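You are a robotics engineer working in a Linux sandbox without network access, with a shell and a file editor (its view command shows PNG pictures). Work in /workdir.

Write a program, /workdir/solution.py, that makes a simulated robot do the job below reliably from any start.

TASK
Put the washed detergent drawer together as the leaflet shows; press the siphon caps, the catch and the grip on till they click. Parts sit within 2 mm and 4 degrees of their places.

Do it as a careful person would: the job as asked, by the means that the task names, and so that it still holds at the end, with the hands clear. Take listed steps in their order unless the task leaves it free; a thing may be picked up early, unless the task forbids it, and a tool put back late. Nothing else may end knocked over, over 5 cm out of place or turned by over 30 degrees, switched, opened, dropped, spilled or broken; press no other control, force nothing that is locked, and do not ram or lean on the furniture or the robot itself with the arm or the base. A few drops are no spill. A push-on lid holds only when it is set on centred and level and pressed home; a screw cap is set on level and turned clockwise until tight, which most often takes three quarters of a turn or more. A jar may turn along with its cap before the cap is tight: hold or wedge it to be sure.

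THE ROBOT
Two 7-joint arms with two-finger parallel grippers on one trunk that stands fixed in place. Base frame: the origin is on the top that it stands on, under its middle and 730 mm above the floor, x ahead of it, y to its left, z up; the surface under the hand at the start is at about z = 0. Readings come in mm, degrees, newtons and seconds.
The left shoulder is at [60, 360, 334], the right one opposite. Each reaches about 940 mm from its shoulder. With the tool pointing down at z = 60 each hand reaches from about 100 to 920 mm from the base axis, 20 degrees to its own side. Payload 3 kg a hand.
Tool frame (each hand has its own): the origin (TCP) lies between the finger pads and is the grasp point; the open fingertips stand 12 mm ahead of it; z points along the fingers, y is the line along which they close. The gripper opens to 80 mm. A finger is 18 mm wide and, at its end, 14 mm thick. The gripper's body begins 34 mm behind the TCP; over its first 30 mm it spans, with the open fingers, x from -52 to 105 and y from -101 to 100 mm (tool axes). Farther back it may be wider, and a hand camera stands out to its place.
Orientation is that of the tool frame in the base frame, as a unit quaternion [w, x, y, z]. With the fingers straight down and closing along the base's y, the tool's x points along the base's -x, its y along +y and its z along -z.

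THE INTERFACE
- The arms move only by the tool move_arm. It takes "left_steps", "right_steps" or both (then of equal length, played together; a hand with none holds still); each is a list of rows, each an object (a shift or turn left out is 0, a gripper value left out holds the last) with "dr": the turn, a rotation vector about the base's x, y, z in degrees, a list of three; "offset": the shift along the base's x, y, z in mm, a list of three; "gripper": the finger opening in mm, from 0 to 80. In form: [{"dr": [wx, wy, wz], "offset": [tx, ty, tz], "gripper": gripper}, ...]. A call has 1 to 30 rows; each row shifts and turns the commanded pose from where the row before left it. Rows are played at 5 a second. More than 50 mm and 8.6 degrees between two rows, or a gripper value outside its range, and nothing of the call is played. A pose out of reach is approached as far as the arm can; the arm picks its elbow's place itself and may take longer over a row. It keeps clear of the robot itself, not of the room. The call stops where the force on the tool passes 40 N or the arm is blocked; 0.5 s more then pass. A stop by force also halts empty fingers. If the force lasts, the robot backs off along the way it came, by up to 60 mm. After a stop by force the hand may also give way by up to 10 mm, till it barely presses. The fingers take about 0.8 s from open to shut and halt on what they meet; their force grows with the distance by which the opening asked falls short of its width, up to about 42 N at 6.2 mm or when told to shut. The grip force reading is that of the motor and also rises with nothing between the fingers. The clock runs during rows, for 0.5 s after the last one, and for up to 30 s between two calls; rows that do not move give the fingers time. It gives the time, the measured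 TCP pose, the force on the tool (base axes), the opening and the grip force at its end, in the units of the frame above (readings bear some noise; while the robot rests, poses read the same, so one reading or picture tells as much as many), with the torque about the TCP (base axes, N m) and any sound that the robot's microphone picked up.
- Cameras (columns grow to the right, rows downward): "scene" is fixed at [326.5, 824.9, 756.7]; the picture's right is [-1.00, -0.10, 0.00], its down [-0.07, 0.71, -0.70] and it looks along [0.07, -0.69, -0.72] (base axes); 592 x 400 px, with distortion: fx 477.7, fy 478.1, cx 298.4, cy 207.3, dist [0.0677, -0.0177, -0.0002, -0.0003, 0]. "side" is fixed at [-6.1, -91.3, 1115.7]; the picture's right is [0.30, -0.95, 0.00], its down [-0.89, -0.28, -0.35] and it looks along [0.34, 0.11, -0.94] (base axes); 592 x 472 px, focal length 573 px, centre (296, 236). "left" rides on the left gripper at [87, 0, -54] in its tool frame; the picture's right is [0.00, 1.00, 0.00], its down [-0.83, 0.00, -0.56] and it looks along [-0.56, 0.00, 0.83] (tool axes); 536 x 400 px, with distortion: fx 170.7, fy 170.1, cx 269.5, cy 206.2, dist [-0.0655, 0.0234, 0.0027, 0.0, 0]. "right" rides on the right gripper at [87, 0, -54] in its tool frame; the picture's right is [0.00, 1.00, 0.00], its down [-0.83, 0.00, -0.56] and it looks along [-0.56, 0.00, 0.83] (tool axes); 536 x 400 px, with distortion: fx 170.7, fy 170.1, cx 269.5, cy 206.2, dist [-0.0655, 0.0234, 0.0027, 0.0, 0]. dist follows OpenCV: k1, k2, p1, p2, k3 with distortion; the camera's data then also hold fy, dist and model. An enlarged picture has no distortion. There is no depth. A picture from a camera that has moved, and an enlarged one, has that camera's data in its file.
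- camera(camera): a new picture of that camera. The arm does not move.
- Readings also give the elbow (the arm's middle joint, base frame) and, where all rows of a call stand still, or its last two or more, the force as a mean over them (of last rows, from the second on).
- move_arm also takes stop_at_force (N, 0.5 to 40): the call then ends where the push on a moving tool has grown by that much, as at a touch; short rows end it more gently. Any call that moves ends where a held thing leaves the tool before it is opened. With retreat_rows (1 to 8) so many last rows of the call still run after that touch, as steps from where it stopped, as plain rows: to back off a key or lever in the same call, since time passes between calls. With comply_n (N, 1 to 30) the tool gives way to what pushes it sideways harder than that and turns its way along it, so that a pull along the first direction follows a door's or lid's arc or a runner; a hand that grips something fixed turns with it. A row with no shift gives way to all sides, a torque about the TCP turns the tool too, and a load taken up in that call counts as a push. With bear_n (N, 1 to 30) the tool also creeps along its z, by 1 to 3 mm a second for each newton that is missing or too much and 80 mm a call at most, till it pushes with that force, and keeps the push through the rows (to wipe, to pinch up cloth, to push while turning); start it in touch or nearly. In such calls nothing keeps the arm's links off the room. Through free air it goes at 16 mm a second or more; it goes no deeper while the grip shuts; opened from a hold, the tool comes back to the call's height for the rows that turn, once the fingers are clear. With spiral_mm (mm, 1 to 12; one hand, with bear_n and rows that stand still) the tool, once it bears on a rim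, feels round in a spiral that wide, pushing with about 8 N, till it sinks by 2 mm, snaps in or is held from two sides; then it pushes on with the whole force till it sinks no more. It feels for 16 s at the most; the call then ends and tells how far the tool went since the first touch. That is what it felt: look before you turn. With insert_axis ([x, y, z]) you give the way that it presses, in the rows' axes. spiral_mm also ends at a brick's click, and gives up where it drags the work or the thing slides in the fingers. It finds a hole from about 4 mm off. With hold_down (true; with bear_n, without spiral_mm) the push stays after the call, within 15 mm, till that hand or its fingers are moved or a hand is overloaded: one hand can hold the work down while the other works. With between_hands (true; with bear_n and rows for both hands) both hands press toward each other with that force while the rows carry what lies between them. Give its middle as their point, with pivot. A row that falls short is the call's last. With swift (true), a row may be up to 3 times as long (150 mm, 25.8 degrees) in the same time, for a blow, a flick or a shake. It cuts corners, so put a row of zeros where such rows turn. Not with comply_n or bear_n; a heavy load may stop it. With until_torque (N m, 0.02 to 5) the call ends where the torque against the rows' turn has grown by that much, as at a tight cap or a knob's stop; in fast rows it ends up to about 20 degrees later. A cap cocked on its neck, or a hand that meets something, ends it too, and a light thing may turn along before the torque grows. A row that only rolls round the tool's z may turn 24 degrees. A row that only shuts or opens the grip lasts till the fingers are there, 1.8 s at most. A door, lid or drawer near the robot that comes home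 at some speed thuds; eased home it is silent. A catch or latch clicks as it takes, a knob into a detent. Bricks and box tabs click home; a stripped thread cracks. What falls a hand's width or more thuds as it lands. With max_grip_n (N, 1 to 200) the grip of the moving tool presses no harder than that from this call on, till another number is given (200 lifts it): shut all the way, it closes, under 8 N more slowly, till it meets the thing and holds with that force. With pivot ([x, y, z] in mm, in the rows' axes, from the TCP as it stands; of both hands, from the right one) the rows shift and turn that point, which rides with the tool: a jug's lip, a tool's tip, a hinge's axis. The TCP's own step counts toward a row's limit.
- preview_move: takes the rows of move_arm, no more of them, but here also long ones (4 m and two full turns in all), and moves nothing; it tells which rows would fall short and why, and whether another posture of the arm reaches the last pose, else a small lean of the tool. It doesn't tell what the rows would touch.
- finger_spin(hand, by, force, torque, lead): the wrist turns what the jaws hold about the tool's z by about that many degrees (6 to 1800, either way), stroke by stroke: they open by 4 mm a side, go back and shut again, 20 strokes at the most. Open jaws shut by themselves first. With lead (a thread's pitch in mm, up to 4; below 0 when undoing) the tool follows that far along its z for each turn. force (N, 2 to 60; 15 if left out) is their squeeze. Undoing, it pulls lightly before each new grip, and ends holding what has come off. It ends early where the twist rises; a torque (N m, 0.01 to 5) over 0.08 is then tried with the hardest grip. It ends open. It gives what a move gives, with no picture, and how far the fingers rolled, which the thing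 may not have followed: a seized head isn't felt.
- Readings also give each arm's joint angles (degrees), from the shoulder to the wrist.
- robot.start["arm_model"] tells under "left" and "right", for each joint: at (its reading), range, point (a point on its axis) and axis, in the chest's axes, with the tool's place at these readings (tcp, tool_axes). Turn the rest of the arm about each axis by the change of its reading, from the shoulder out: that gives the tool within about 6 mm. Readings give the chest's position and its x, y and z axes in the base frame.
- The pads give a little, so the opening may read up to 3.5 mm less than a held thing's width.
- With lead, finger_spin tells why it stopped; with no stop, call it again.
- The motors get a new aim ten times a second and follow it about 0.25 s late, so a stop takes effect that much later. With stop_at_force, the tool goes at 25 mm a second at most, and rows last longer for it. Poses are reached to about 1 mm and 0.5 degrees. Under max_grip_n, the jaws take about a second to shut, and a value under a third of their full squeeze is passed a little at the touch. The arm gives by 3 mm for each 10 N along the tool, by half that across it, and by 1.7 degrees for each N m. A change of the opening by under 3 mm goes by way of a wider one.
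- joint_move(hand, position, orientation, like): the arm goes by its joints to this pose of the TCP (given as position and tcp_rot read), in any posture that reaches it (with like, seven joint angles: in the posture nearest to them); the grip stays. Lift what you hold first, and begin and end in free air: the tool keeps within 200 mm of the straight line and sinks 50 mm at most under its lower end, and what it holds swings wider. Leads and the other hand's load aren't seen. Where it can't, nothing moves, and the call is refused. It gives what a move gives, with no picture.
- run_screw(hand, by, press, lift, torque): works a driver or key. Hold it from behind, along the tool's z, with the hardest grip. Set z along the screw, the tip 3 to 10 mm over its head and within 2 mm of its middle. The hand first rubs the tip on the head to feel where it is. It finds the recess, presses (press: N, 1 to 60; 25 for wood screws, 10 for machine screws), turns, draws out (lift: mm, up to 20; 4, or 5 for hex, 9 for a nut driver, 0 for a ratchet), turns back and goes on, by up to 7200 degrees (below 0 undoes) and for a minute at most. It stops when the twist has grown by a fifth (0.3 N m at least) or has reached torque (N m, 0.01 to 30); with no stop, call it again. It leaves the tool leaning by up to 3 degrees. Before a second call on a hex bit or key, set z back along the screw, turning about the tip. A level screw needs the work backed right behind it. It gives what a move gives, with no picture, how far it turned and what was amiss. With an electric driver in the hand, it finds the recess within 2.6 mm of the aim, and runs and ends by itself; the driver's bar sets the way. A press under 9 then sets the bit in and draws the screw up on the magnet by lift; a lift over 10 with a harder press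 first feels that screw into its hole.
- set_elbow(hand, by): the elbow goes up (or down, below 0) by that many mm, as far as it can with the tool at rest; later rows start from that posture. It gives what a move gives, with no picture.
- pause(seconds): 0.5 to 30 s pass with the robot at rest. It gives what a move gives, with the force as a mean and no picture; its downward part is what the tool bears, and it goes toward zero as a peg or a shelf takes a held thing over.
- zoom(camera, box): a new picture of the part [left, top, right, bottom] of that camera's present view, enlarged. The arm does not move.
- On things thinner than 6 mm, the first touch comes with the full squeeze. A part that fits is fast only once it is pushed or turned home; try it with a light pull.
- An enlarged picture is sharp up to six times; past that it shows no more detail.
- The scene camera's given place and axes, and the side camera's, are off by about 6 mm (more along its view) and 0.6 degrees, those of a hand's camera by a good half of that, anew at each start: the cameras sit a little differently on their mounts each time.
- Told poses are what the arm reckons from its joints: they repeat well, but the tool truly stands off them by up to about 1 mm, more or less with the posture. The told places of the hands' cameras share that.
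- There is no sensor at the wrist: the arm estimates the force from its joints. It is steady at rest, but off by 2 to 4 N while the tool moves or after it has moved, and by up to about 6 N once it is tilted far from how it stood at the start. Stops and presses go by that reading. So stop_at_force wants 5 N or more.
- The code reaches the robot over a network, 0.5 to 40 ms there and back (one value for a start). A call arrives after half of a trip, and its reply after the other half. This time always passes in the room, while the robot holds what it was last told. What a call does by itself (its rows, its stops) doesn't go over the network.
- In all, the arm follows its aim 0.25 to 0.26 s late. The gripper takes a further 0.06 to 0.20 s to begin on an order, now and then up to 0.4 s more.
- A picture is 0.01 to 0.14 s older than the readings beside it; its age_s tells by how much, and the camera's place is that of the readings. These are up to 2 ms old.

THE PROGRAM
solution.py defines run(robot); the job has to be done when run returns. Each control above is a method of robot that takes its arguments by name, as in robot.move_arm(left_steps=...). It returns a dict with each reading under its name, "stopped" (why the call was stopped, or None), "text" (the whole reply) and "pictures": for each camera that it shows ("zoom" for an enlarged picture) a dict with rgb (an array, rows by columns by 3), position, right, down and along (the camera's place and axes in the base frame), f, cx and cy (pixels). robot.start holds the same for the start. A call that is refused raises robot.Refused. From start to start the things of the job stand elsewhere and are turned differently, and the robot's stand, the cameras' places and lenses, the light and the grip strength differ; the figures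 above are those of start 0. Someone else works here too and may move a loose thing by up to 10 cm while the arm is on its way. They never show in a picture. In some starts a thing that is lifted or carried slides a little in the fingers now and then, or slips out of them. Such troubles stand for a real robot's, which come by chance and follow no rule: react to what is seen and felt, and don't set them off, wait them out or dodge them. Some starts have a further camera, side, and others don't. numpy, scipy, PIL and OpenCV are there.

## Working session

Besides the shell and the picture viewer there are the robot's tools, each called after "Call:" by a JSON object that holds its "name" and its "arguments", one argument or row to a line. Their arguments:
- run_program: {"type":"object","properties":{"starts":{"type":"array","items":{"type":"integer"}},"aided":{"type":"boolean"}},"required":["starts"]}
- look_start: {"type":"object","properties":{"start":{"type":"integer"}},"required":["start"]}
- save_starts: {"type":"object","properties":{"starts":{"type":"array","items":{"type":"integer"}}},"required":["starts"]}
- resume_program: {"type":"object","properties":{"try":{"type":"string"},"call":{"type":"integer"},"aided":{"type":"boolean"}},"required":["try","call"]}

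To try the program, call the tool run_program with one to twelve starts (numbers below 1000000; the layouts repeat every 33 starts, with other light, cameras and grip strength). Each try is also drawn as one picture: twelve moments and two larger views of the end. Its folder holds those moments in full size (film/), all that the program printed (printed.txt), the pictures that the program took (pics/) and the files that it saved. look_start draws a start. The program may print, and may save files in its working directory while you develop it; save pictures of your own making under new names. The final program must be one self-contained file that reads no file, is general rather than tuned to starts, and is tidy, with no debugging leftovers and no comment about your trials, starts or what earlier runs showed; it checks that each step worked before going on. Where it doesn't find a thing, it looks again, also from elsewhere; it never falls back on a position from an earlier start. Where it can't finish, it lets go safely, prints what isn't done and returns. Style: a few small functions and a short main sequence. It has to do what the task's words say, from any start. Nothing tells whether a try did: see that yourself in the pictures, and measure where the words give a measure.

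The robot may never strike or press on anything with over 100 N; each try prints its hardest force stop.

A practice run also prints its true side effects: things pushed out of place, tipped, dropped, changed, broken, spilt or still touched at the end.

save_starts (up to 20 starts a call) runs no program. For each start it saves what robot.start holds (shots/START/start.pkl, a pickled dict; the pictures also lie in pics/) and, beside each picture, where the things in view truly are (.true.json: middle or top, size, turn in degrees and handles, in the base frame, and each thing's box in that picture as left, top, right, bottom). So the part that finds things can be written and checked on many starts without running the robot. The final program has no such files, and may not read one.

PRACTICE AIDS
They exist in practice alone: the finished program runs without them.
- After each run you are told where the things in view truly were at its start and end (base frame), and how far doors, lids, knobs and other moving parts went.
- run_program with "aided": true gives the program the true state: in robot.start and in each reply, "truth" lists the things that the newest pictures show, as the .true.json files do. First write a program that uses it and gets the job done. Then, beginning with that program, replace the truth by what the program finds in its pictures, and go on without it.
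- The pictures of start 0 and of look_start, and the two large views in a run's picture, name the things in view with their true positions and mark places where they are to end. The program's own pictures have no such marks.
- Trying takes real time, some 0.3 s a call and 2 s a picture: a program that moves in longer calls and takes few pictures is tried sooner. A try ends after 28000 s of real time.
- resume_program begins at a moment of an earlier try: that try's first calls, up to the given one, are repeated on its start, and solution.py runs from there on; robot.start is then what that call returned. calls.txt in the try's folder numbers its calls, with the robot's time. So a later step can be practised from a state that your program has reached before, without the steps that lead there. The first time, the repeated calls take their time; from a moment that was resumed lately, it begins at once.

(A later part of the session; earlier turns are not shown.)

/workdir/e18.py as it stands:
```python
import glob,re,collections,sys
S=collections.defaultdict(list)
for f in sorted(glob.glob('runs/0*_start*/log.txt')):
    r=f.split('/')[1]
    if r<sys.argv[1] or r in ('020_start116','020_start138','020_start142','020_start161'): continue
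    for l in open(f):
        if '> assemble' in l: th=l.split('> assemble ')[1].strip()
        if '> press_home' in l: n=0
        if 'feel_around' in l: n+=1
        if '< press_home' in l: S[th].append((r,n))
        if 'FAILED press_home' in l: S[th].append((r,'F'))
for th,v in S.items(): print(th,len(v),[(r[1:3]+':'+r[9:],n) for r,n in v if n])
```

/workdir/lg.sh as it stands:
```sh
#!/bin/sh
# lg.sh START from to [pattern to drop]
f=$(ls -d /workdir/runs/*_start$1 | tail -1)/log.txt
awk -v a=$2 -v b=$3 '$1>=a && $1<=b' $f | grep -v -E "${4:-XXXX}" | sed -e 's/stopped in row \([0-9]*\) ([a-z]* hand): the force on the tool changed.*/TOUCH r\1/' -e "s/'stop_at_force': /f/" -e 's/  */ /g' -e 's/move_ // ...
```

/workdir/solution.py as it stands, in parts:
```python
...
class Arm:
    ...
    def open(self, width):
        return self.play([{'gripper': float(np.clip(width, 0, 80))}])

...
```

```bash
cd /workdir; ./lg.sh 1079 245 285 'joint|camera|zoom' 210; echo ------; ./lg.sh 77777 206 232 'joint|camera|zoom' 210
```

```text
 248 500 fit 91 view 54 drawer body match 0.40 moved [-4.3 1.1 0. -0.1 0. 0.7] [223.1 150.7 0. ] yaw -178.9 tilt 0.1
 248 500 fit 92 view 53 filling cover match 0.27 moved [ 0.3 0.1 0.5 0.7 -1.1 -0.2] [224.1 114.9 51.6] yaw -179.1 tilt 1.2
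 251 504 fit 93 view 56 drawer body match 0.55 moved [-0.3 -0.3 0.5 0.1 -0.1 -0.2] [222.8 150.5 0.5] yaw -179.0 tilt 0.1
 251 504 fit 94 view 55 filling cover match 0.22 moved [ 0.2 0. 2.5 -1.7 -0.8 0.6] [223.5 114.4 53.9] yaw -178.4 tilt 1.8
 256 511 fit 95 view 58 drawer body match 0.49 moved [ 0.1 -0.2 0.1 0.1 -0.1 -0.2] [222.8 150.2 0.1] yaw -179.2 tilt 0.1
 256 511 fit 96 view 57 filling cover match 0.33 moved [-0.2 0.1 1.6 0.2 -0.7 0.3] [223. 114.2 52.6] yaw -178.9 tilt 0.8
 260 517 fit 97 view 60 drawer body match 0.61 moved [-0.1 0.2 0.3 -0.1 -0. 0.1] [222.6 150.4 0.3] yaw -179.1 tilt 0.1
 260 517 fit 98 view 59 filling cover match 0.38 moved [ 0.2 0.5 4.6 -0.5 -0.6 -0.1] [223.3 114.9 55.9] yaw -179.2 tilt 0.9
 260 517 < looks_seated filling cover cpu 7 False
 260 517 < FAILED insert left : the filling cover does not sit right
 260 517 > next_move filling cover
 260 517 > inspect filling cover
 264 525 fit 99 view 61 filling cover match 0.51 moved [ 3.7 -0.5 2.1 -0.2 -1.1 0.1] [226.9 113.9 53.4] yaw -179.0 tilt 1.2
 264 525 fit 100 view 61 filling cover match 0.36 moved [ 5.8 -14.8 0.7 0.6 0.7 0.1] [228.9 99.6 58.1] yaw 1.0 tilt 0.8
 264 525 fit 101 view 61 filling cover match 0.50 moved [ 0. -0.1 0.1 -0.1 -0. -0. ] [226.9 113.8 53.5] yaw -179.0 tilt 1.2
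 264 525 fit 102 view 61 filling cover match 0.49 moved [ 1.2 -2.5 1.2 4. -0.1 -0.1] [228. 111.4 60.7] yaw 0.8 tilt 3.9
 264 525 fit 103 view 61 filling cover match 0.51 moved [ 0. 0. -0. 0. -0. -0.] [226.9 113.8 53.5] yaw -179.0 tilt 1.2
 264 525 fit 104 view 61 filling cover match 0.49 moved [-0. -0. 0. 0. -0. -0.] [227.9 111.4 60.8] yaw 0.8 tilt 3.9
 264 525 < inspect filling cover cpu 2 True
 264 525 < next_move filling cover cpu 6 
 264 525 > pick right
 266 532 fit 105 view 62 filling cover match 0.46 moved [ 0.8 -0.8 3.2 -1.2 -0.2 -0. ] [227.7 113. 56.7] yaw -179.0 tilt 2.1
 267 532 grab r 1 [0 0 0] -> [225.1, 114.8, 131.6] F [-2.5, 0.0, 0.2] w 23.7 
 268 534 approach r 6 [ 2.8 -0.8 -27. ] {f12} -> [228.4, 113.5, 104.6] F [-1.5, -0.1, -0.3] w 23.7 
 269 535 approach r 4 [ -0.1 -0. -18. ] {f12} -> [228.2, 113.7, 85.7] F [-1.7, 0.0, -0.1] w 23.7 
 270 537 approach r 3 [ 0.4 -0.6 -11.1] {f12} -> [228.5, 113.0, 75.2] F [-3.3, 0.6, 0.4] w 23.7 
 271 538 grab r 1 [0 0 0] -> [228.6, 113.2, 75.5] F [-3.5, 1.4, 0.8] w 7.4 
 272 539 is_fast r 5 [ 0. 0. 10.] {f12} -> [228.3, 113.0, 85.3] F [-0.9, -0.5, -0.7] w 7.4 
 273 540 fit 106 view 63 drawer body match 0.54 moved [ 0.1 -0.2 -4.8 0.6 -0.1 0.1] [222.7 150.1 -0.5] yaw -179.0 tilt 0.5
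 274 540 pick r 3 [ 0. 0. 27.] -> [228.2, 112.7, 112.0] F [-2.1, 0.6, -1.6] w 7.4 
 274 542 < pick right cpu 1 
 274 542 > next_move filling cover
 274 542 < next_move filling cover cpu 0 
 274 542 > insert right
 275 543 > aim right
 276 543 fit 107 view 64 filling cover match 0.70 moved [-1.6 0.1 -4.2 0.3 0.6 0.1] [221.1 114.8 84.4] yaw -178.7 tilt 0.5
 277 543 fit 108 view 65 drawer body match 0.55 moved [ 0.4 -0.6 -0.2 0.1 0.1 0.3] [223. 149.8 -0.2] yaw -178.8 tilt 0.2
 277 543 fit 109 view 64 filling cover match 0.69 moved [-1.5 0.1 -4.2 0.4 0.6 0.1] [221.1 114.8 84.3] yaw -178.7 tilt 0.5
 277 543 < aim right cpu 1 
 278 543 approach r 2 [ 2.8 -1. -8.6] {f12} -> [226.0, 113.3, 97.5] F [-2.3, 0.6, 0.1] w 7.4 
 279 545 approach r 2 [ 0.5 -0.4 -8.7] {f12} -> [226.0, 113.3, 89.5] F [-1.1, 1.3, 0.2] w 7.4 
 280 546 approach r 2 [ 0.5 -0.4 -7.7] {f12} -> [226.8, 112.7, 81.6] F [-1.5, -0.5, 0.2] w 7.4 
 280 547 > press_home right
 281 547 press_home r 8 [ 0. 0. -14.8] {f8} -> [227.3, 113.6, 77.4] F [-2.6, 0.2, 0.5] w 7.4 TOUCH r5
 282 548 feel_around r 29 [ 0. -0. 0.] {'bear_n': 6, 'insert_axis': [0, 0, -1]} -> [227.1, 113.1, 75.2] F [-1.7, 2.2, 3.9] w 7.4 
 283 554 press_home r 5 [ 0. 0. -8.4] {f8} -> [227.5, 112.4, 75.4] F [-2.2, 0.7, 1.8] w 7.4 TOUCH r3
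 284 556 feel_around r 29 [0. 0. 0.] {'bear_n': 6, 'insert_axis': [0, 0, -1]} -> [226.5, 112.7, 75.2] F [-3.1, 1.7, 5.9] w 7.4 
 285 562 press_home r 5 [ 0. 0. -8.4] {f8} -> [226.5, 113.0, 75.2] F [-2.6, -0.7, 1.1] w 7.4 TOUCH r3
------
 207 416 fit 85 view 48 filling cover match 0.78 moved [ 1. -1.7 -0.1 -0.2 -0.1 0. ] [ 325.1 -355.6 -0.1] yaw -74.9 tilt 0.2
 207 416 fit 86 view 48 filling cover match 0.18 moved [ 0.7 -1.4 -1.2 0. 0.1 -0.1] [ 330.6 -353.6 19.2] yaw 104.9 tilt 33.8
 207 416 fit 87 view 48 filling cover match 0.77 moved [ 0. -0. -0.1 -0.2 -0.1 -0. ] [ 325.1 -355.6 -0.1] yaw -74.9 tilt 0.2
 207 416 fit 88 view 48 filling cover match 0.25 moved [ 0.5 -0.9 0.3 0. 0.1 -0.2] [ 319.6 -358.1 20.7] yaw 104.8 tilt 33.7
 207 416 fit 89 view 48 filling cover match 0.77 moved [ 0. -0. -0.1 -0.2 -0.1 0. ] [ 325.1 -355.6 -0.1] yaw -74.9 tilt 0.2
 207 416 fit 90 view 48 filling cover match 0.24 moved [-0.1 -0.3 0. -0. 0.1 -0. ] [ 319.5 -358.3 20.4] yaw 104.8 tilt 33.7
 207 416 < inspect filling cover cpu 2 True
 207 416 < next_move filling cover cpu 6 
 207 416 > pick left
 209 423 fit 91 view 49 filling cover match 0.83 moved [ 0.1 0.2 -0.4 -0.1 -0. -0.1] [ 325.1 -355.3 -0.4] yaw -75.0 tilt 0.1
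 210 423 grab l 1 [0 0 0] -> [325.0, -355.5, 78.8] F [0.2, -0.8, 1.5] w 24.2 
 211 424 approach l 7 [ -1. 0.9 -31.3] {f12} -> [323.8, -354.7, 47.4] F [0.3, 0.8, 2.1] w 24.2 
 212 426 approach l 4 [ 0.2 0.1 -17.9] {f12} -> [324.1, -354.8, 28.7] F [-0.6, 0.2, 3.0] w 24.2 
 213 428 approach l 3 [ -0.1 0.1 -11.2] {f12} -> [324.2, -355.0, 18.5] F [-0.9, -0.4, 3.2] w 24.2 
 214 429 grab l 1 [0 0 0] -> [324.2, -354.9, 18.3] F [-0.9, -0.3, 2.9] w 0.0 
 215 430 release l 1 [0 0 0] -> [324.2, -354.9, 18.2] F [-0.9, -0.3, 2.9] w 24.0 
 216 431 release l 6 [-0. 0.1 60. ] -> [323.6, -354.6, 78.2] F [-0.5, 0.4, 0.9] w 80.0 
 216 433 < FAILED pick left : the fingers missed the filling cover
 216 433 > next_move filling cover
 216 433 > inspect filling cover
 218 436 fit 92 view 50 filling cover match 0.09 moved [-8.6 5.8 1.3 0. 0. -0.6] [ 316.5 -349.4 1.3] yaw -75.6 tilt 0.0
 218 436 fit 93 view 50 filling cover match 0.20 moved [-28.6 -11. 2.2 -0.1 -0.1 -0.3] [ 290.6 -367.9 22.6] yaw 104.6 tilt 33.9
 218 436 fit 94 view 50 filling cover match 0.20 moved [-2.4 -0.1 -0.2 -0.1 0. -0.1] [ 288.2 -368. 20.2] yaw 104.6 tilt 33.8
 218 436 fit 95 view 50 filling cover match 0.05 moved [ 0.4 -2.3 0. 0. 0. -0.7] [ 288.3 -370.9 0. ] yaw -76.0 tilt 0.0
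 218 436 fit 96 view 50 filling cover match 0.20 moved [ 0. -0.1 -0. -0.1 0. -0.1] [ 288.2 -368.1 20.3] yaw 104.5 tilt 33.8
 218 436 fit 97 view 50 filling cover match 0.05 moved [-2.1 -0.3 0.1 0. -0. -1.6] [ 286.1 -371.2 0.1] yaw -77.7 tilt 0.0
 221 442 fit 98 view 51 filling cover match 0.13 moved [-14.3 20. 0.7 0. -0.1 -0.3] [ 310.8 -335.3 0.7] yaw -75.3 tilt 0.1
 221 442 fit 99 view 51 filling cover match 0.11 moved [-10.4 4.9 1.2 -0. -0. -0.4] [ 308.8 -352. 21.5] yaw 104.5 tilt 33.8
 221 442 fit 100 view 51 filling cover match 0.13 moved [ 0.1 0.5 0. 0. -0.1 -0.1] [ 310.9 -334.8 0. ] yaw -75.4 tilt 0.1
 221 442 fit 101 view 51 filling cover match 0.10 moved [ 0.4 0.6 0.1 0. -0. -0.1] [ 305.3 -336.3 20.5] yaw 104.6 tilt 33.8
 221 442 fit 102 view 50 filling cover match 0.09 moved [ 0.5 0.5 -0. 0. 0. -0.3] [ 311.4 -334.3 -0. ] yaw -75.7 tilt 0.0
 221 442 fit 103 view 51 filling cover match 0.13 moved [ 0. 0.1 -0. 0. -0.1 0. ] [ 310.9 -334.7 -0. ] yaw -75.4 tilt 0.1
 221 442 fit 104 view 50 filling cover match 0.13 moved [-0.4 2.5 0. 0.1 0. -0.2] [ 304.8 -333.7 20.4] yaw 104.4 tilt 33.8
 221 442 fit 105 view 51 filling cover match 0.10 moved [-0.1 0.3 0. 0. -0. 0. ] [ 305.2 -336. 20.4] yaw 104.6 tilt 33.8
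 221 442 < inspect filling cover cpu 4 False
 221 442 > look_around
```

```bash
cd /workdir; ./lg.sh 999999 280 440 'joint|camera|zoom| fit' 170 | grep -E "[<>] " | grep -v -E "look_at|locate" | head -70
```

```text
 282 627 grab l 1 [0 0 0] -> [354.1, -383.9, 85.2] F [-1.2, 1.7, -0.3] w 23.4 head pan, tilt: [-0.5, 63.1]
 283 629 approach l 7 [ 0. 0. -30.5] {f12} -> [354.7, -383.7, 54.1] F [-1.0, 2.6, 0.8] w 23.4 head pan, tilt: [-0.5, 63.1]
 284 631 approach l 4 [ -0.6 -0.2 -17.4] {f12} -> [354.3, -383.1, 36.8] F [-1.4, 1.0, 0.5] w 23.4 head pan, tilt: [-0.5, 63.1]
 285 632 approach l 3 [ -0.1 -0.8 -12.1] {f12} -> [354.1, -384.0, 25.4] F [-0.1, 1.7, 0.0] w 23.4 head pan, tilt: [-0.5, 63.1]
 286 633 grab l 1 [0 0 0] -> [354.1, -384.1, 25.6] F [-0.7, 1.6, -0.3] w 7.4 head pan, tilt: [-0.5, 63.1]
 287 634 pick l 4 [ 0. 0. 33.] -> [354.1, -384.7, 58.4] F [-0.2, 1.5, -1.3] w 7.4 head pan, tilt: [-0.5, 63.1]
 287 636 < pick left cpu 0 
 287 636 > next_move filling cover
 287 636 < next_move filling cover cpu 1 
 287 636 > insert left
 291 643 go r pause {'seconds': 0.5} -> [321.4, -360.1, 659.0] F [0.1, 1.3, -0.1] w 80.0 head pan, tilt: [-0.5, 63.1]
 292 644 go l 1 [0 0 0] -> [372.7, 61.2, 197.0] F [-1.6, 0.8, 0.0] w 80.0 head pan, tilt: [-0.5, 63.1]
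 292 645 < FAILED insert left : the filling cover slipped out of the fingers
 292 645 > next_move filling cover
 292 645 > inspect filling cover
 299 657 < inspect filling cover cpu 4 False
 299 657 > look_around
 312 677 < look_around cpu 3 
 312 677 > search filling cover
 312 677 < search filling cover cpu 11 [348.1 -58.3 57.7] yaw -100.4 tilt 42.5
 312 677 > inspect filling cover
 325 712 < inspect filling cover cpu 6 True
 325 712 < next_move filling cover cpu 27 
 325 712 > pick left
 331 726 grab l 1 [0 0 0] -> [393.3, -24.2, 127.8] F [-0.2, 1.3, -0.1] w 24.6 head pan, tilt: [-0.5, 63.1]
 332 727 approach l 7 [ -6.1 5. -31.3] {f12} -> [387.1, -19.0, 96.1] F [-0.6, 0.2, -1.2] w 24.6 head pan, tilt: [-0.5, 63.1]
 333 729 approach l 4 [ -5.7 3.1 -16.3] {f12} -> [381.2, -15.2, 80.1] F [-0.5, 0.2, 1.1] w 24.6 head pan, tilt: [-0.5, 63.1]
 334 731 approach l 3 [ -3.6 1.6 -11.5] {f12} -> [378.3, -14.8, 69.1] F [-1.7, 0.7, 0.9] w 24.6 head pan, tilt: [-0.5, 63.1]
 335 732 grab l 1 [0 0 0] -> [378.5, -15.9, 72.4] F [-1.3, -1.3, 8.6] w 0.0 head pan, tilt: [-0.5, 63.1]
 336 733 release l 1 [0 0 0] -> [378.4, -15.9, 72.4] F [-1.0, 0.6, -0.5] w 24.2 head pan, tilt: [-0.5, 63.1]
 337 734 release l 5 [ 19.1 -11.2 55.7] -> [396.4, -25.2, 124.6] F [-1.3, 0.2, -0.9] w 79.6 head pan, tilt: [-0.5, 63.1]
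 337 736 < FAILED pick left : the fingers missed the filling cover
 337 736 > next_move filling cover
 337 736 > inspect filling cover
 339 739 < inspect filling cover cpu 2 True
 339 739 < next_move filling cover cpu 5 
 339 739 > pick left
 342 745 grab l 1 [0 0 0] -> [368.3, -33.6, 113.3] F [-0.9, 2.8, 0.1] w 24.2 head pan, tilt: [-0.5, 63.1]
 343 747 approach l 7 [ 0.3 11.1 -29.3] {f12} -> [368.3, -22.1, 83.7] F [-1.0, 0.6, 0.9] w 24.2 head pan, tilt: [-0.5, 63.1]
 344 749 approach l 4 [ 0.3 5.4 -16.7] {f12} -> [368.6, -16.6, 67.6] F [-1.0, 2.0, 2.2] w 24.2 head pan, tilt: [-0.5, 63.1]
 345 750 approach l 3 [ 0. 3.8 -12. ] {f12} -> [368.6, -13.1, 55.3] F [0.1, 1.6, 1.1] w 24.2 head pan, tilt: [-0.5, 63.1]
 346 751 grab l 1 [0 0 0] -> [368.7, -13.1, 55.3] F [0.1, 1.5, 1.4] w 7.4 head pan, tilt: [-0.5, 63.1]
 347 752 is_fast l 5 [ 0. 0. 10.] {f12} -> [368.8, -12.8, 65.8] F [-1.4, 1.2, -1.1] w 7.4 head pan, tilt: [-0.5, 63.1]
 349 754 pick l 10 [ 0. 0. 91.] -> [368.3, -12.9, 156.3] F [-1.1, 0.9, -0.9] w 7.4 head pan, tilt: [-0.5, 63.1]
 349 757 < pick left cpu 1 
 349 757 > next_move filling cover
 349 757 < next_move filling cover cpu 1 
 349 757 > insert left
 351 760 > aim left
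 353 760 < aim left cpu 1 
 354 760 approach l 2 [ 0.2 2.7 -8.4] {f12} -> [416.4, 160.6, 97.5] F [-1.2, 1.6, 0.4] w 7.4 head pan, tilt: [-0.5, 63.1]
 355 762 approach l 2 [ 0.1 0.2 -9.4] {f12} -> [416.3, 161.1, 88.2] F [-0.1, 1.0, -1.2] w 7.4 head pan, tilt: [-0.5, 63.1]
 356 763 approach l 2 [ 0.2 -0.3 -7.1] {f12} -> [417.1, 160.9, 80.3] F [-0.1, 0.8, -0.8] w 7.4 head pan, tilt: [-0.5, 63.1]
 356 764 > press_home left
 357 764 press_home l 8 [ 0. 0. -14.2] {f8} -> [417.8, 160.7, 75.5] F [-0.9, 0.5, -0.3] w 7.4 head pan, tilt: [-0.5, 63.1] TOUCH r6
 358 765 feel_around l 29 [ 0. -0. 0.] {'bear_n': 6, 'insert_axis': [0, 0, -1]} -> [417.0, 161.3, 72.1] F [0.1, 1.9, 6.4] w 7.4 head pan, tilt: [-0.5, 63.1]
 359 772 press_home l 4 [ 0. 0. -6.] {f8} -> [416.9, 161.3, 72.1] F [-0.6, 0.6, -0.3] w 7.4 head pan, tilt: [-0.5, 63.1] TOUCH r3
 360 773 press_home l 16 [ 0. 0. -16.] {f14} -> [417.2, 161.2, 72.0] F [0.9, 0.8, 1.3] w 7.4 head pan, tilt: [-0.5, 63.1] TOUCH r6
 360 775 < press_home left cpu 0 
 361 775 release l 1 [0 0 0] -> [416.6, 161.3, 71.9] F [0.2, 0.3, -0.3] w 17.6 head pan, tilt: [-0.5, 63.1]
 362 776 release l 5 [ 0. 0. 60.] -> [416.5, 161.4, 132.0] F [-0.1, -0.1, 0.2] w 80.0 head pan, tilt: [-0.5, 63.1]
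 362 778 > looks_seated filling cover
 368 786 < looks_seated filling cover cpu 2 True
 368 786 < insert left cpu 2 
 368 786 < assemble filling cover cpu 44 
 368 786 > assemble release catch
 368 786 > next_move release catch
 368 786 > inspect release catch
 373 796 < inspect release catch cpu 13 True
 373 796 < next_move release catch cpu 17 
```

```bash
cd /workdir; ./lg.sh 1079 228 247 'joint|camera|zoom' 170 | tail -28; echo ...; ./lg.sh 1079 285 300 'joint|camera|zoom' 170 | head -14; python e18.py 021
```

```text
 230 471 > aim left
 231 471 fit 88 view 51 filling cover match 0.59 moved [-0.5 -0.8 -1.2 -0.1 -0.8 0.3] [223.3 116.8 86.5] yaw -178.8 tilt 0.7
 232 471 fit 89 view 52 drawer body match 0.35 moved [ 5.4 -3.3 0.7 -0. -0.2 -0.5] [227.5 149.7 0.7] yaw -179.6 tilt 0.2
 232 471 fit 90 view 51 filling cover match 0.59 moved [-0.5 -0.7 -1.2 -0.1 -0.8 0.3] [223.3 116.8 86.5] yaw -178.8 tilt 0.7
 232 471 < aim left cpu 1 
 233 471 approach l 3 [ 4.4 -3.1 -9.8] {f12} -> [227.1, 113.3, 96.2] F [0.0, -0.1, 0.7] w 7.4 
 234 473 approach l 2 [-0.5 1. -9. ] {f12} -> [226.7, 114.8, 87.0] F [0.1, -1.0, 0.5] w 7.4 
 235 474 approach l 2 [-0.1 -0.5 -6.8] {f12} -> [226.6, 114.8, 80.2] F [-0.4, -0.6, 0.1] w 7.4 
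 235 475 > press_home left
 236 475 press_home l 8 [ 0. 0. -15.] {f8} -> [227.5, 114.4, 73.2] F [0.4, -0.5, 0.7] w 7.4 TOUCH r6
 237 477 feel_around l 29 [0. 0. 0.] {'bear_n': 6, 'insert_axis': [0, 0, -1]} -> [226.9, 114.5, 71.2] F [-1.5, 0.2, 4.0] w 7.4 
 238 483 press_home l 4 [ 0. 0. -6.] {f8} -> [226.8, 114.5, 71.2] F [0.7, -0.6, 0.2] w 7.4 TOUCH r2
 239 484 press_home l 16 [ 0. 0. -16.] {f14} -> [227.1, 114.3, 71.2] F [-0.7, -0.2, 1.7] w 7.7 TOUCH r5
 239 486 left over [ 0.5 -0. 0. 0.2 -0.4 0.1]
 239 486 < press_home left cpu 0 
 240 486 release l 1 [0 0 0] -> [227.2, 114.3, 71.3] F [-0.6, 0.1, 0.9] w 17.6 
 241 487 release l 5 [ 0. 0. 60.] -> [226.8, 114.5, 131.6] F [-0.8, 0.2, 0.1] w 79.7 
 241 490 > looks_seated filling cover
...
 285 562 press_home r 5 [ 0. 0. -8.4] {f8} -> [226.5, 113.0, 75.2] F [-2.6, -0.7, 1.1] w 7.4 TOUCH r3
 286 563 feel_around r 29 [ 0. -0. 0.] {'bear_n': 6, 'insert_axis': [0, 0, -1]} -> [226.7, 112.3, 73.2] F [-3.9, -1.1, 1.3] w 7.4 
 287 569 press_home r 4 [ 0. 0. -6.4] {f8} -> [227.0, 112.2, 73.3] F [-0.7, 0.1, -1.6] w 7.4 TOUCH r4
 288 571 press_home r 16 [ 0. 0. -16.] {f14} -> [226.9, 112.7, 73.2] F [-1.5, 0.8, -0.6] w 7.4 TOUCH r7
 288 573 left over [ 0.4 -0.2 0.4 0.1 0.2 -0.2]
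 288 573 < press_home right cpu 0 
 289 573 release r 1 [0 0 0] -> [227.0, 111.8, 73.3] F [-1.1, -0.8, -0.9] w 17.3 
 290 574 release r 5 [ 0. 0. 60.] -> [226.6, 112.3, 133.0] F [-1.3, 0.8, -0.4] w 79.4 
 290 576 > looks_seated filling cover
 293 578 fit 110 view 67 drawer body match 0.45 moved [ 0.6 -1. 0.2 0.1 -0. -0.2] [223.7 148.7 0.2] yaw -179.1 tilt 0.1
 293 578 fit 111 view 66 filling cover match 0.40 moved [ 0. 0.1 1.1 -0.3 0.6 0.6] [224.3 112.8 52.3] yaw -178.5 tilt 0.7
 296 581 fit 112 view 69 drawer body match 0.65 moved [-0. -0.1 0.2 0.1 -0. 0. ] [223.6 148.6 0.2] yaw -179.0 tilt 0.1
 296 581 fit 113 view 68 filling cover match 0.50 moved [ 0.1 0.3 -1. -0. 0.2 -0.1] [224.3 112.8 50.2] yaw -179.2 tilt 0.1
 296 581 < looks_seated filling cover cpu 3 True
long divider 37 [('22:1061', 'F')]
short divider 36 []
liquid gate 36 []
blue siphon cap 35 []
green siphon cap 35 [('24:500500', 1)]
filling cover 36 [('21:1009', 1), ('21:1012', 1), ('21:1015', 3), ('21:1018', 1), ('21:1024', 1), ('21:1027', 1), ('21:1031', 1), ('21:1034', 1), ('22:1015', 3), ('22:1031', 1), ('22:1056', 1), ('22:1059', 1), ('22:1061', 1), ('22:1062', 1), ('22:1065', 1), ('22:1068', 1), ('22:1069', 1), ('22:1070', 1), ('24:1077', 1), ('24:1079', 1), ('24:1079', 3), ('24:314159', 2), ('24:40321', 1), ('24:500500', 1), ('24:777001', 1), ('24:77777', 1), ('24:888888', 1), ('24:999999', 1)]
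release catch 35 [('21:1015', 2), ('22:1015', 1)]
front panel 38 [('21:1007', 1), ('21:1015', 'F'), ('21:1015', 'F'), ('21:1015', 'F'), ('21:1027', 1), ('21:1034', 1), ('22:1025', 1), ('22:1061', 1), ('22:1065', 2), ('24:314159', 1), ('24:40321', 1), ('24:77777', 1), ('24:888888', 1)]
pull grip 38 [('21:1015', 3), ('21:1031', 'F'), ('21:1031', 'F'), ('21:1031', 'F'), ('22:1015', 1), ('22:1065', 1), ('22:1068', 1), ('24:888888', 1)]
```

```bash
cd /workdir; cat > e24.py <<'EOF'
import glob,re,collections,sys
S=collections.defaultdict(list)
for f in sorted(glob.glob('runs/0*_start*/log.txt')):
    r=f.split('/')[1]
    if r<sys.argv[1] or r.startswith('020') or r.startswith('019'): continue
    on=None
    for l in open(f):
        if '> looks_seated' in l: on=l.split('> looks_seated ')[1].strip(); m=[]
        elif on and ' fit ' in l and on in l: m.append(float(l.split('match ')[1].split()[0]))
        elif '< looks_seated' in l: S[on].append((r[1:3]+':'+r[9:],m,l.split()[-1])); on=None
for th,v in S.items():
    print(th,len(v),collections.Counter(len(m) for _,m,_ in v), 'min last',sorted(m[-1] for _,m,_ in v if m)[:5])
    for x in v:
        if len(x[1])>2 or x[2]!='True': print('   ',x)
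EOF
python e24.py 018; grep -n "MATCH" solution.py | head -3; sed -n 900,1060p solution.py
```

```text
long divider 47 Counter({1: 44, 2: 3}) min last [0.39, 0.4, 0.4, 0.4, 0.41]
short divider 47 Counter({1: 42, 2: 5}) min last [0.43, 0.47, 0.47, 0.48, 0.51]
liquid gate 46 Counter({1: 42, 2: 3, 3: 1}) min last [0.34, 0.36, 0.38, 0.39, 0.39]
    ('21:1007', [0.49, 0.38, 0.4], 'True')
filling cover 46 Counter({1: 26, 2: 13, 3: 5, 4: 2}) min last [0.22, 0.37, 0.38, 0.4, 0.42]
    ('18:115', [0.46, 0.43, 0.5], 'True')
    ('18:99', [0.28, 0.52, 0.29, 0.22], 'False')
    ('21:1024', [0.44, 0.45, 0.49], 'True')
    ('21:1027', [0.36, 0.36, 0.37], 'True')
    ('21:1030', [0.48, 0.49, 0.44], 'True')
    ('24:1079', [0.27, 0.22, 0.33, 0.38], 'False')
    ('24:314159', [0.47, 0.44, 0.56], 'True')
front panel 44 Counter({1: 39, 2: 4, 3: 1}) min last [0.27, 0.29, 0.29, 0.29, 0.31]
    ('22:1065', [0.33, 0.26, 0.29], 'True')
1025:SURE_MATCH, GOOD_MATCH, FAIR_MATCH = 0.35, 0.27, 0.2
1065:    if thing not in STEPS or level[1] > SURE_MATCH and on_rack in (0, 1) and tilt_of(laid) < 1:
1142:        if best[-1] > GOOD_MATCH and totals.max() - rivals.max(initial=GOOD_MATCH) > 0.12:

    def likeness(self, colours):
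        ranges = [np.transpose(COLOURS[colour]) for colour in colours]
        depths = [(np.minimum(self.shades - low, high - self.shades) / (16, 5, 4)).min(2) for low, high in ranges]
        return (0.5 + np.max(depths, 0)).clip(0, 1)

    def hue_likeness(self, tones, colour):
        """How well samples of this view, wide or enlarged, have a colour's hue (0 to 1)."""
        shades, (low, high) = (tones - self.arm.table_tone) @ SHADES, np.transpose(COLOURS[colour])
        return (1 + 2 * np.minimum(shades - low, high - shades) / (high - low))[..., 1:].min(-1).clip(0, 1)

    def clear_part(self, screens, area, height):
        """For each pixel, whether it looks down to this height in the area, past the robot and the screens."""
        columns, rows = self.size // 5
        pixels = box(np.linspace(0, self.size[0], columns), np.linspace(0, self.size[1], rows), (1,))
        rays, eye = pixels @ (self.camera[:3, :3] @ inv(self.lens)).T, self.camera[:3, 3]
        points = eye + rays * (height - eye[Z]) / rays[:, Z:].clip(None, -0.1)
        clear = self.shows(points, screens) & ((area[0] < points[:, :2]) & (points[:, :2] < area[1])).all(1)
        return cv2.resize(clear.reshape(columns, rows).T.astype(np.float32), self.size) > 0.99


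def grid(area, height, spacing=5):
    return np.mgrid[area[0][X]:area[1][X]:spacing, area[0][Y]:area[1][Y]:spacing, height:height + 1].T[0].astype(float)


def colour_vote(views, screens, area, colours, height=14):
    """A function that tells for points what share of the views shows one of these colours there."""
    clear = [view.clear_part(grown(screens, 6), area, height) for view in views]
    maps = [np.dstack([view.likeness(colours) * part, part]).astype(np.float32) for view, part in zip(views, clear)]

    def vote(points):
        total = sum(view.sample(image, points) for view, image in zip(views, maps))
        return (total[..., 0] + 0.1) / (total[..., 1] + 0.5)
    return vote


def hue_match(thing, pose, views, screens):
    """How well the views show the thing's hue where it would be at this pose (0 to 1)."""
    points = carry(pose, thing.shape.fringe)
    shown = np.hstack([view.hue_likeness(view.sample(view.tones, points[None])[0, view.shows(points, screens)],
                                         thing.colour_at(pose)) for view in views])
    return shown.sum() / max(len(shown), 0.4 * len(points) * len(views))


def candidates(thing, vote, area, rest, propped):
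    """A few distinct poses at which the thing would fill a patch of its colour, each with its merit.
    It lies as in the given rest, or else is propped up from that."""
    random, shape = np.random.default_rng(0), thing.shape
    middle, size = carry(rest, shape.middle), shape.size.max()
    freedom = np.array([size / 2, size / 2, size / 3 * propped, 150 * propped, 150 * propped, 200])
    places = np.vstack([grid(area, middle[Z] + lift) for lift in ((0, 25, 50) if propped else (0,))])
    odds = vote(places).ravel().astype(float) ** 5
    spots = np.hstack([random.choice(places.reshape(-1, 3), 3000, p=odds / odds.sum()),
                       random.normal(0, (0.1, 0.1, 2), (3000, 3)) * freedom[3:]])
    for keep, scatter in ((100, 0.2), (50, 0.12), (25, 0.08), (12, 0.05), (8, 0.03), (6, 0.02), (6, 0.01), (3, 0)):
        poses = turn(Z, spots[:, 5]) @ turn(Y, spots[:, 4]) @ turn(X, spots[:, 3])
        poses[:, :3, 3] = spots[:, :3]
        poses = poses @ shift(*-middle) @ rest
        filled, spilt = ((vote(probes @ poses[:, :3, :3].swapaxes(1, 2) + poses[:, None, :3, 3]) ** 2).mean(1)
                         for probes in shape.probes)
        best = []
        for i in np.argsort(spilt - filled):
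            if len(best) < keep and (norm(spots[best, :3] - spots[i, :3], axis=1) > 3 * size / (keep + 5)).all():
                best.append(i)
        jitter = random.normal(0, scatter, (800 * (1 + propped) // len(best), len(best), 6)) * freedom
        jitter[0] = 0
        spots = (spots[best] + jitter).reshape(-1, 6)
    return zip((filled - spilt)[best], poses[best])


STRIDES = np.arange(-24, 25)


def edge_evidence(thing, pose, view, screens, reach):
    eye = view.camera[:3, 3]
    points, ways = thing.shape.edges(view.eye_in(pose))
    points, ways = carry(pose, points), ways @ pose[:3, :3].T
    shown = view.shows(points, screens)
    if not shown.any():
        return np.zeros((0, 6)), np.zeros((0, len(STRIDES)))
    points, ways = points[shown], ways[shown]
    across = unit(np.cross(ways, points - eye))
    stride = np.maximum(reach / STRIDES[-1], 0.4 * (points - eye) @ view.camera[:3, Z] / view.lens[0, 0])[:, None]
    lines = points[:, None] + (across * stride)[:, None] * STRIDES[:, None]
    tones = np.mean([view.sample(view.tones, lines + (k * ways * stride)[:, None]) for k in (-6, -3, 0, 3, 6)], 0)
    slope = (gaussian_filter1d(tones, 1, axis=1, order=1, mode='nearest') ** 2).sum(2)
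    peaks = (slope == maximum_filter1d(slope, 3)) * 1.4 * slope / (slope + 2 * gaussian_filter1d(slope, 8) + 0.02 ** 2)
    if reach > 15:      # so wide a search also meets the edges of other things
        peaks *= maximum_filter1d(view.hue_likeness(tones, thing.colour_at(pose)), 5) ** 2
    return np.hstack([across, np.radians(np.cross(points - pose[:3, 3], across))]) / stride, peaks


def fit(thing, guess, views, screens, leeway, reaches=(16, 6, 2.5, 1.5), axes=np.eye(4)):
    """The pose at which the thing's edges best match the views, and how well (0 to 1). The leeway is how far the
    guess may be off along and about the axes; each round looks as far as its reach to both sides of every edge."""
    pose, random, frame = guess, np.random.default_rng(0), np.kron(np.eye(2), axes[:3, :3]) / leeway
    prior = frame @ frame.T
    for reach in reaches:
        effect, peaks = map(np.vstack, zip(*[edge_evidence(thing, pose, view, screens, reach) for view in views]))
        if len(peaks) < 20:
            return guess, 0
        rarity = dot(effect @ inv(effect.T @ effect / len(effect) + 20 * prior), effect)
        rarity /= rarity.sum()          # the few edges that fix a direction count as much as the many that fix another
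        spread = gaussian_filter1d(peaks, 2, axis=1) * 5 * rarity
        spread[:, [0, -1]] = 0
        drift, step = step_between(guess, pose), np.zeros(6)
        scatter = inv(effect.T @ effect / len(effect) / 6 ** 2 + prior)
        for _ in range(8):
            steps = random.multivariate_normal(step, scatter, 400)
            places = (effect @ steps.T + len(STRIDES) / 2).astype(int).clip(0, len(STRIDES) - 1)
            merit = np.take_along_axis(spread, places, 1).sum(0) - 0.005 * norm((steps + drift) @ frame, axis=1) ** 2
            best = steps[merit.argsort()[-30:]]
            step, scatter = best.mean(0), np.cov(best.T) * 1.2
        step = best[-1]
        for width in (2, 2, 2, 1.5, 1.5, 1.5):
            near = peaks * np.exp(-0.5 * ((STRIDES - (effect @ step)[:, None]) / width) ** 2)
            step = np.linalg.solve(effect.T @ (effect * dot(near, rarity)) + 0.1 * prior,
                                   effect.T @ (near * rarity) @ STRIDES - 0.1 * prior @ drift)
        pose = nudged(pose, step)
    weights = (unit(effect[:, :3]) @ turn(Z, np.arange(0, 180, 5))[:, :3, X].T) ** 4
    return pose, (near.max(1).mean() + (near.max(1) @ weights / weights.sum(0)).min()) / 2


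# ---------------------------------------------------------------- finding the things

SURE_MATCH, GOOD_MATCH, FAIR_MATCH = 0.35, 0.27, 0.2


def survey(bench):
    """Takes fresh wide views of the whole table."""
    bench.views = []
    for arm, side in zip(bench.arms, (1, -1)):
        for x, y, yaw in ((330, 340, 0), (240, 130, 20), (400, 60, 50), (560, 330, 165)):
            tool = turn(Z, -side * yaw) @ DOWN @ turn(Y, 15)
            tool = shift(*(x, side * y, 480) - (tool @ arm.mount)[:3, 3]) @ tool
            joints = arm.reach([tool], bench.obstacles())[1]
            if joints is not None and not arm.load:
                arm.go(joints)
                bench.views.append(arm.picture())


def measure_table(bench):
    for arm in bench.arms:
        arm.table_tone = np.median([view.table_tone for view in bench.views if view.arm is arm], 0)
    everywhere = np.array([(-300, -1100), (1000, 1100)])
    places = grid(everywhere, 0, 10)
    table = colour_vote(bench.views, bench.things(), everywhere, ['table'])(places) > 0.6
    xs, ys = places[0, table.sum(0) > 35, X], places[table.sum(1) > 25, 0, Y]
    bench.area = np.array([(xs.min(), ys.min()), (xs.max(), ys.max())])


def share_over(bench, support, points):
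    if support not in bench.poses:
        return 0
    offsets = carry(inv(bench.poses[support]), points) - support.shape.middle
    return (abs(offsets) < support.shape.size / 2)[:, :2].all(1).mean()


def fit_at_rest(bench, thing, guess, views, reaches):
    """Fits a thing that lies flat on the table or the rack, or else is propped up somehow."""
    points = carry(guess, thing.shape.marks[:, 0])
```

```bash
cd /workdir; python3 -c "
import numpy as np
r=np.random.default_rng(5)
for L in ([1,2,4,5,6,7,8,9,10,11,12,13],[14,17,19,25,15,18,20,24,27,31,2,5],[1,4,6,7,8,9,10,11,12,13,14,17],[19,25,21,22,23,26,28,30,3,16,20,24],[0,2,5,7,9,11,13,15,18,27,29,31]):
    print([int(33*r.integers(100,30000)+l) for l in L])"
```

```text
[665149, 797579, 25645, 800486, 465900, 511771, 625127, 285294, 969781, 56507, 277509, 381559]
[566888, 406346, 132613, 47974, 4305, 51399, 150137, 989199, 191757, 646996, 743558, 234668]
[281755, 432436, 263016, 964531, 178637, 889029, 790360, 836297, 117492, 390469, 622988, 489770]
[660316, 671014, 657414, 63316, 949664, 551522, 894823, 271158, 360000, 871249, 187724, 66684]
[372207, 673433, 123920, 861802, 339810, 227579, 540520, 886824, 875475, 863901, 305708, 21580]
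```

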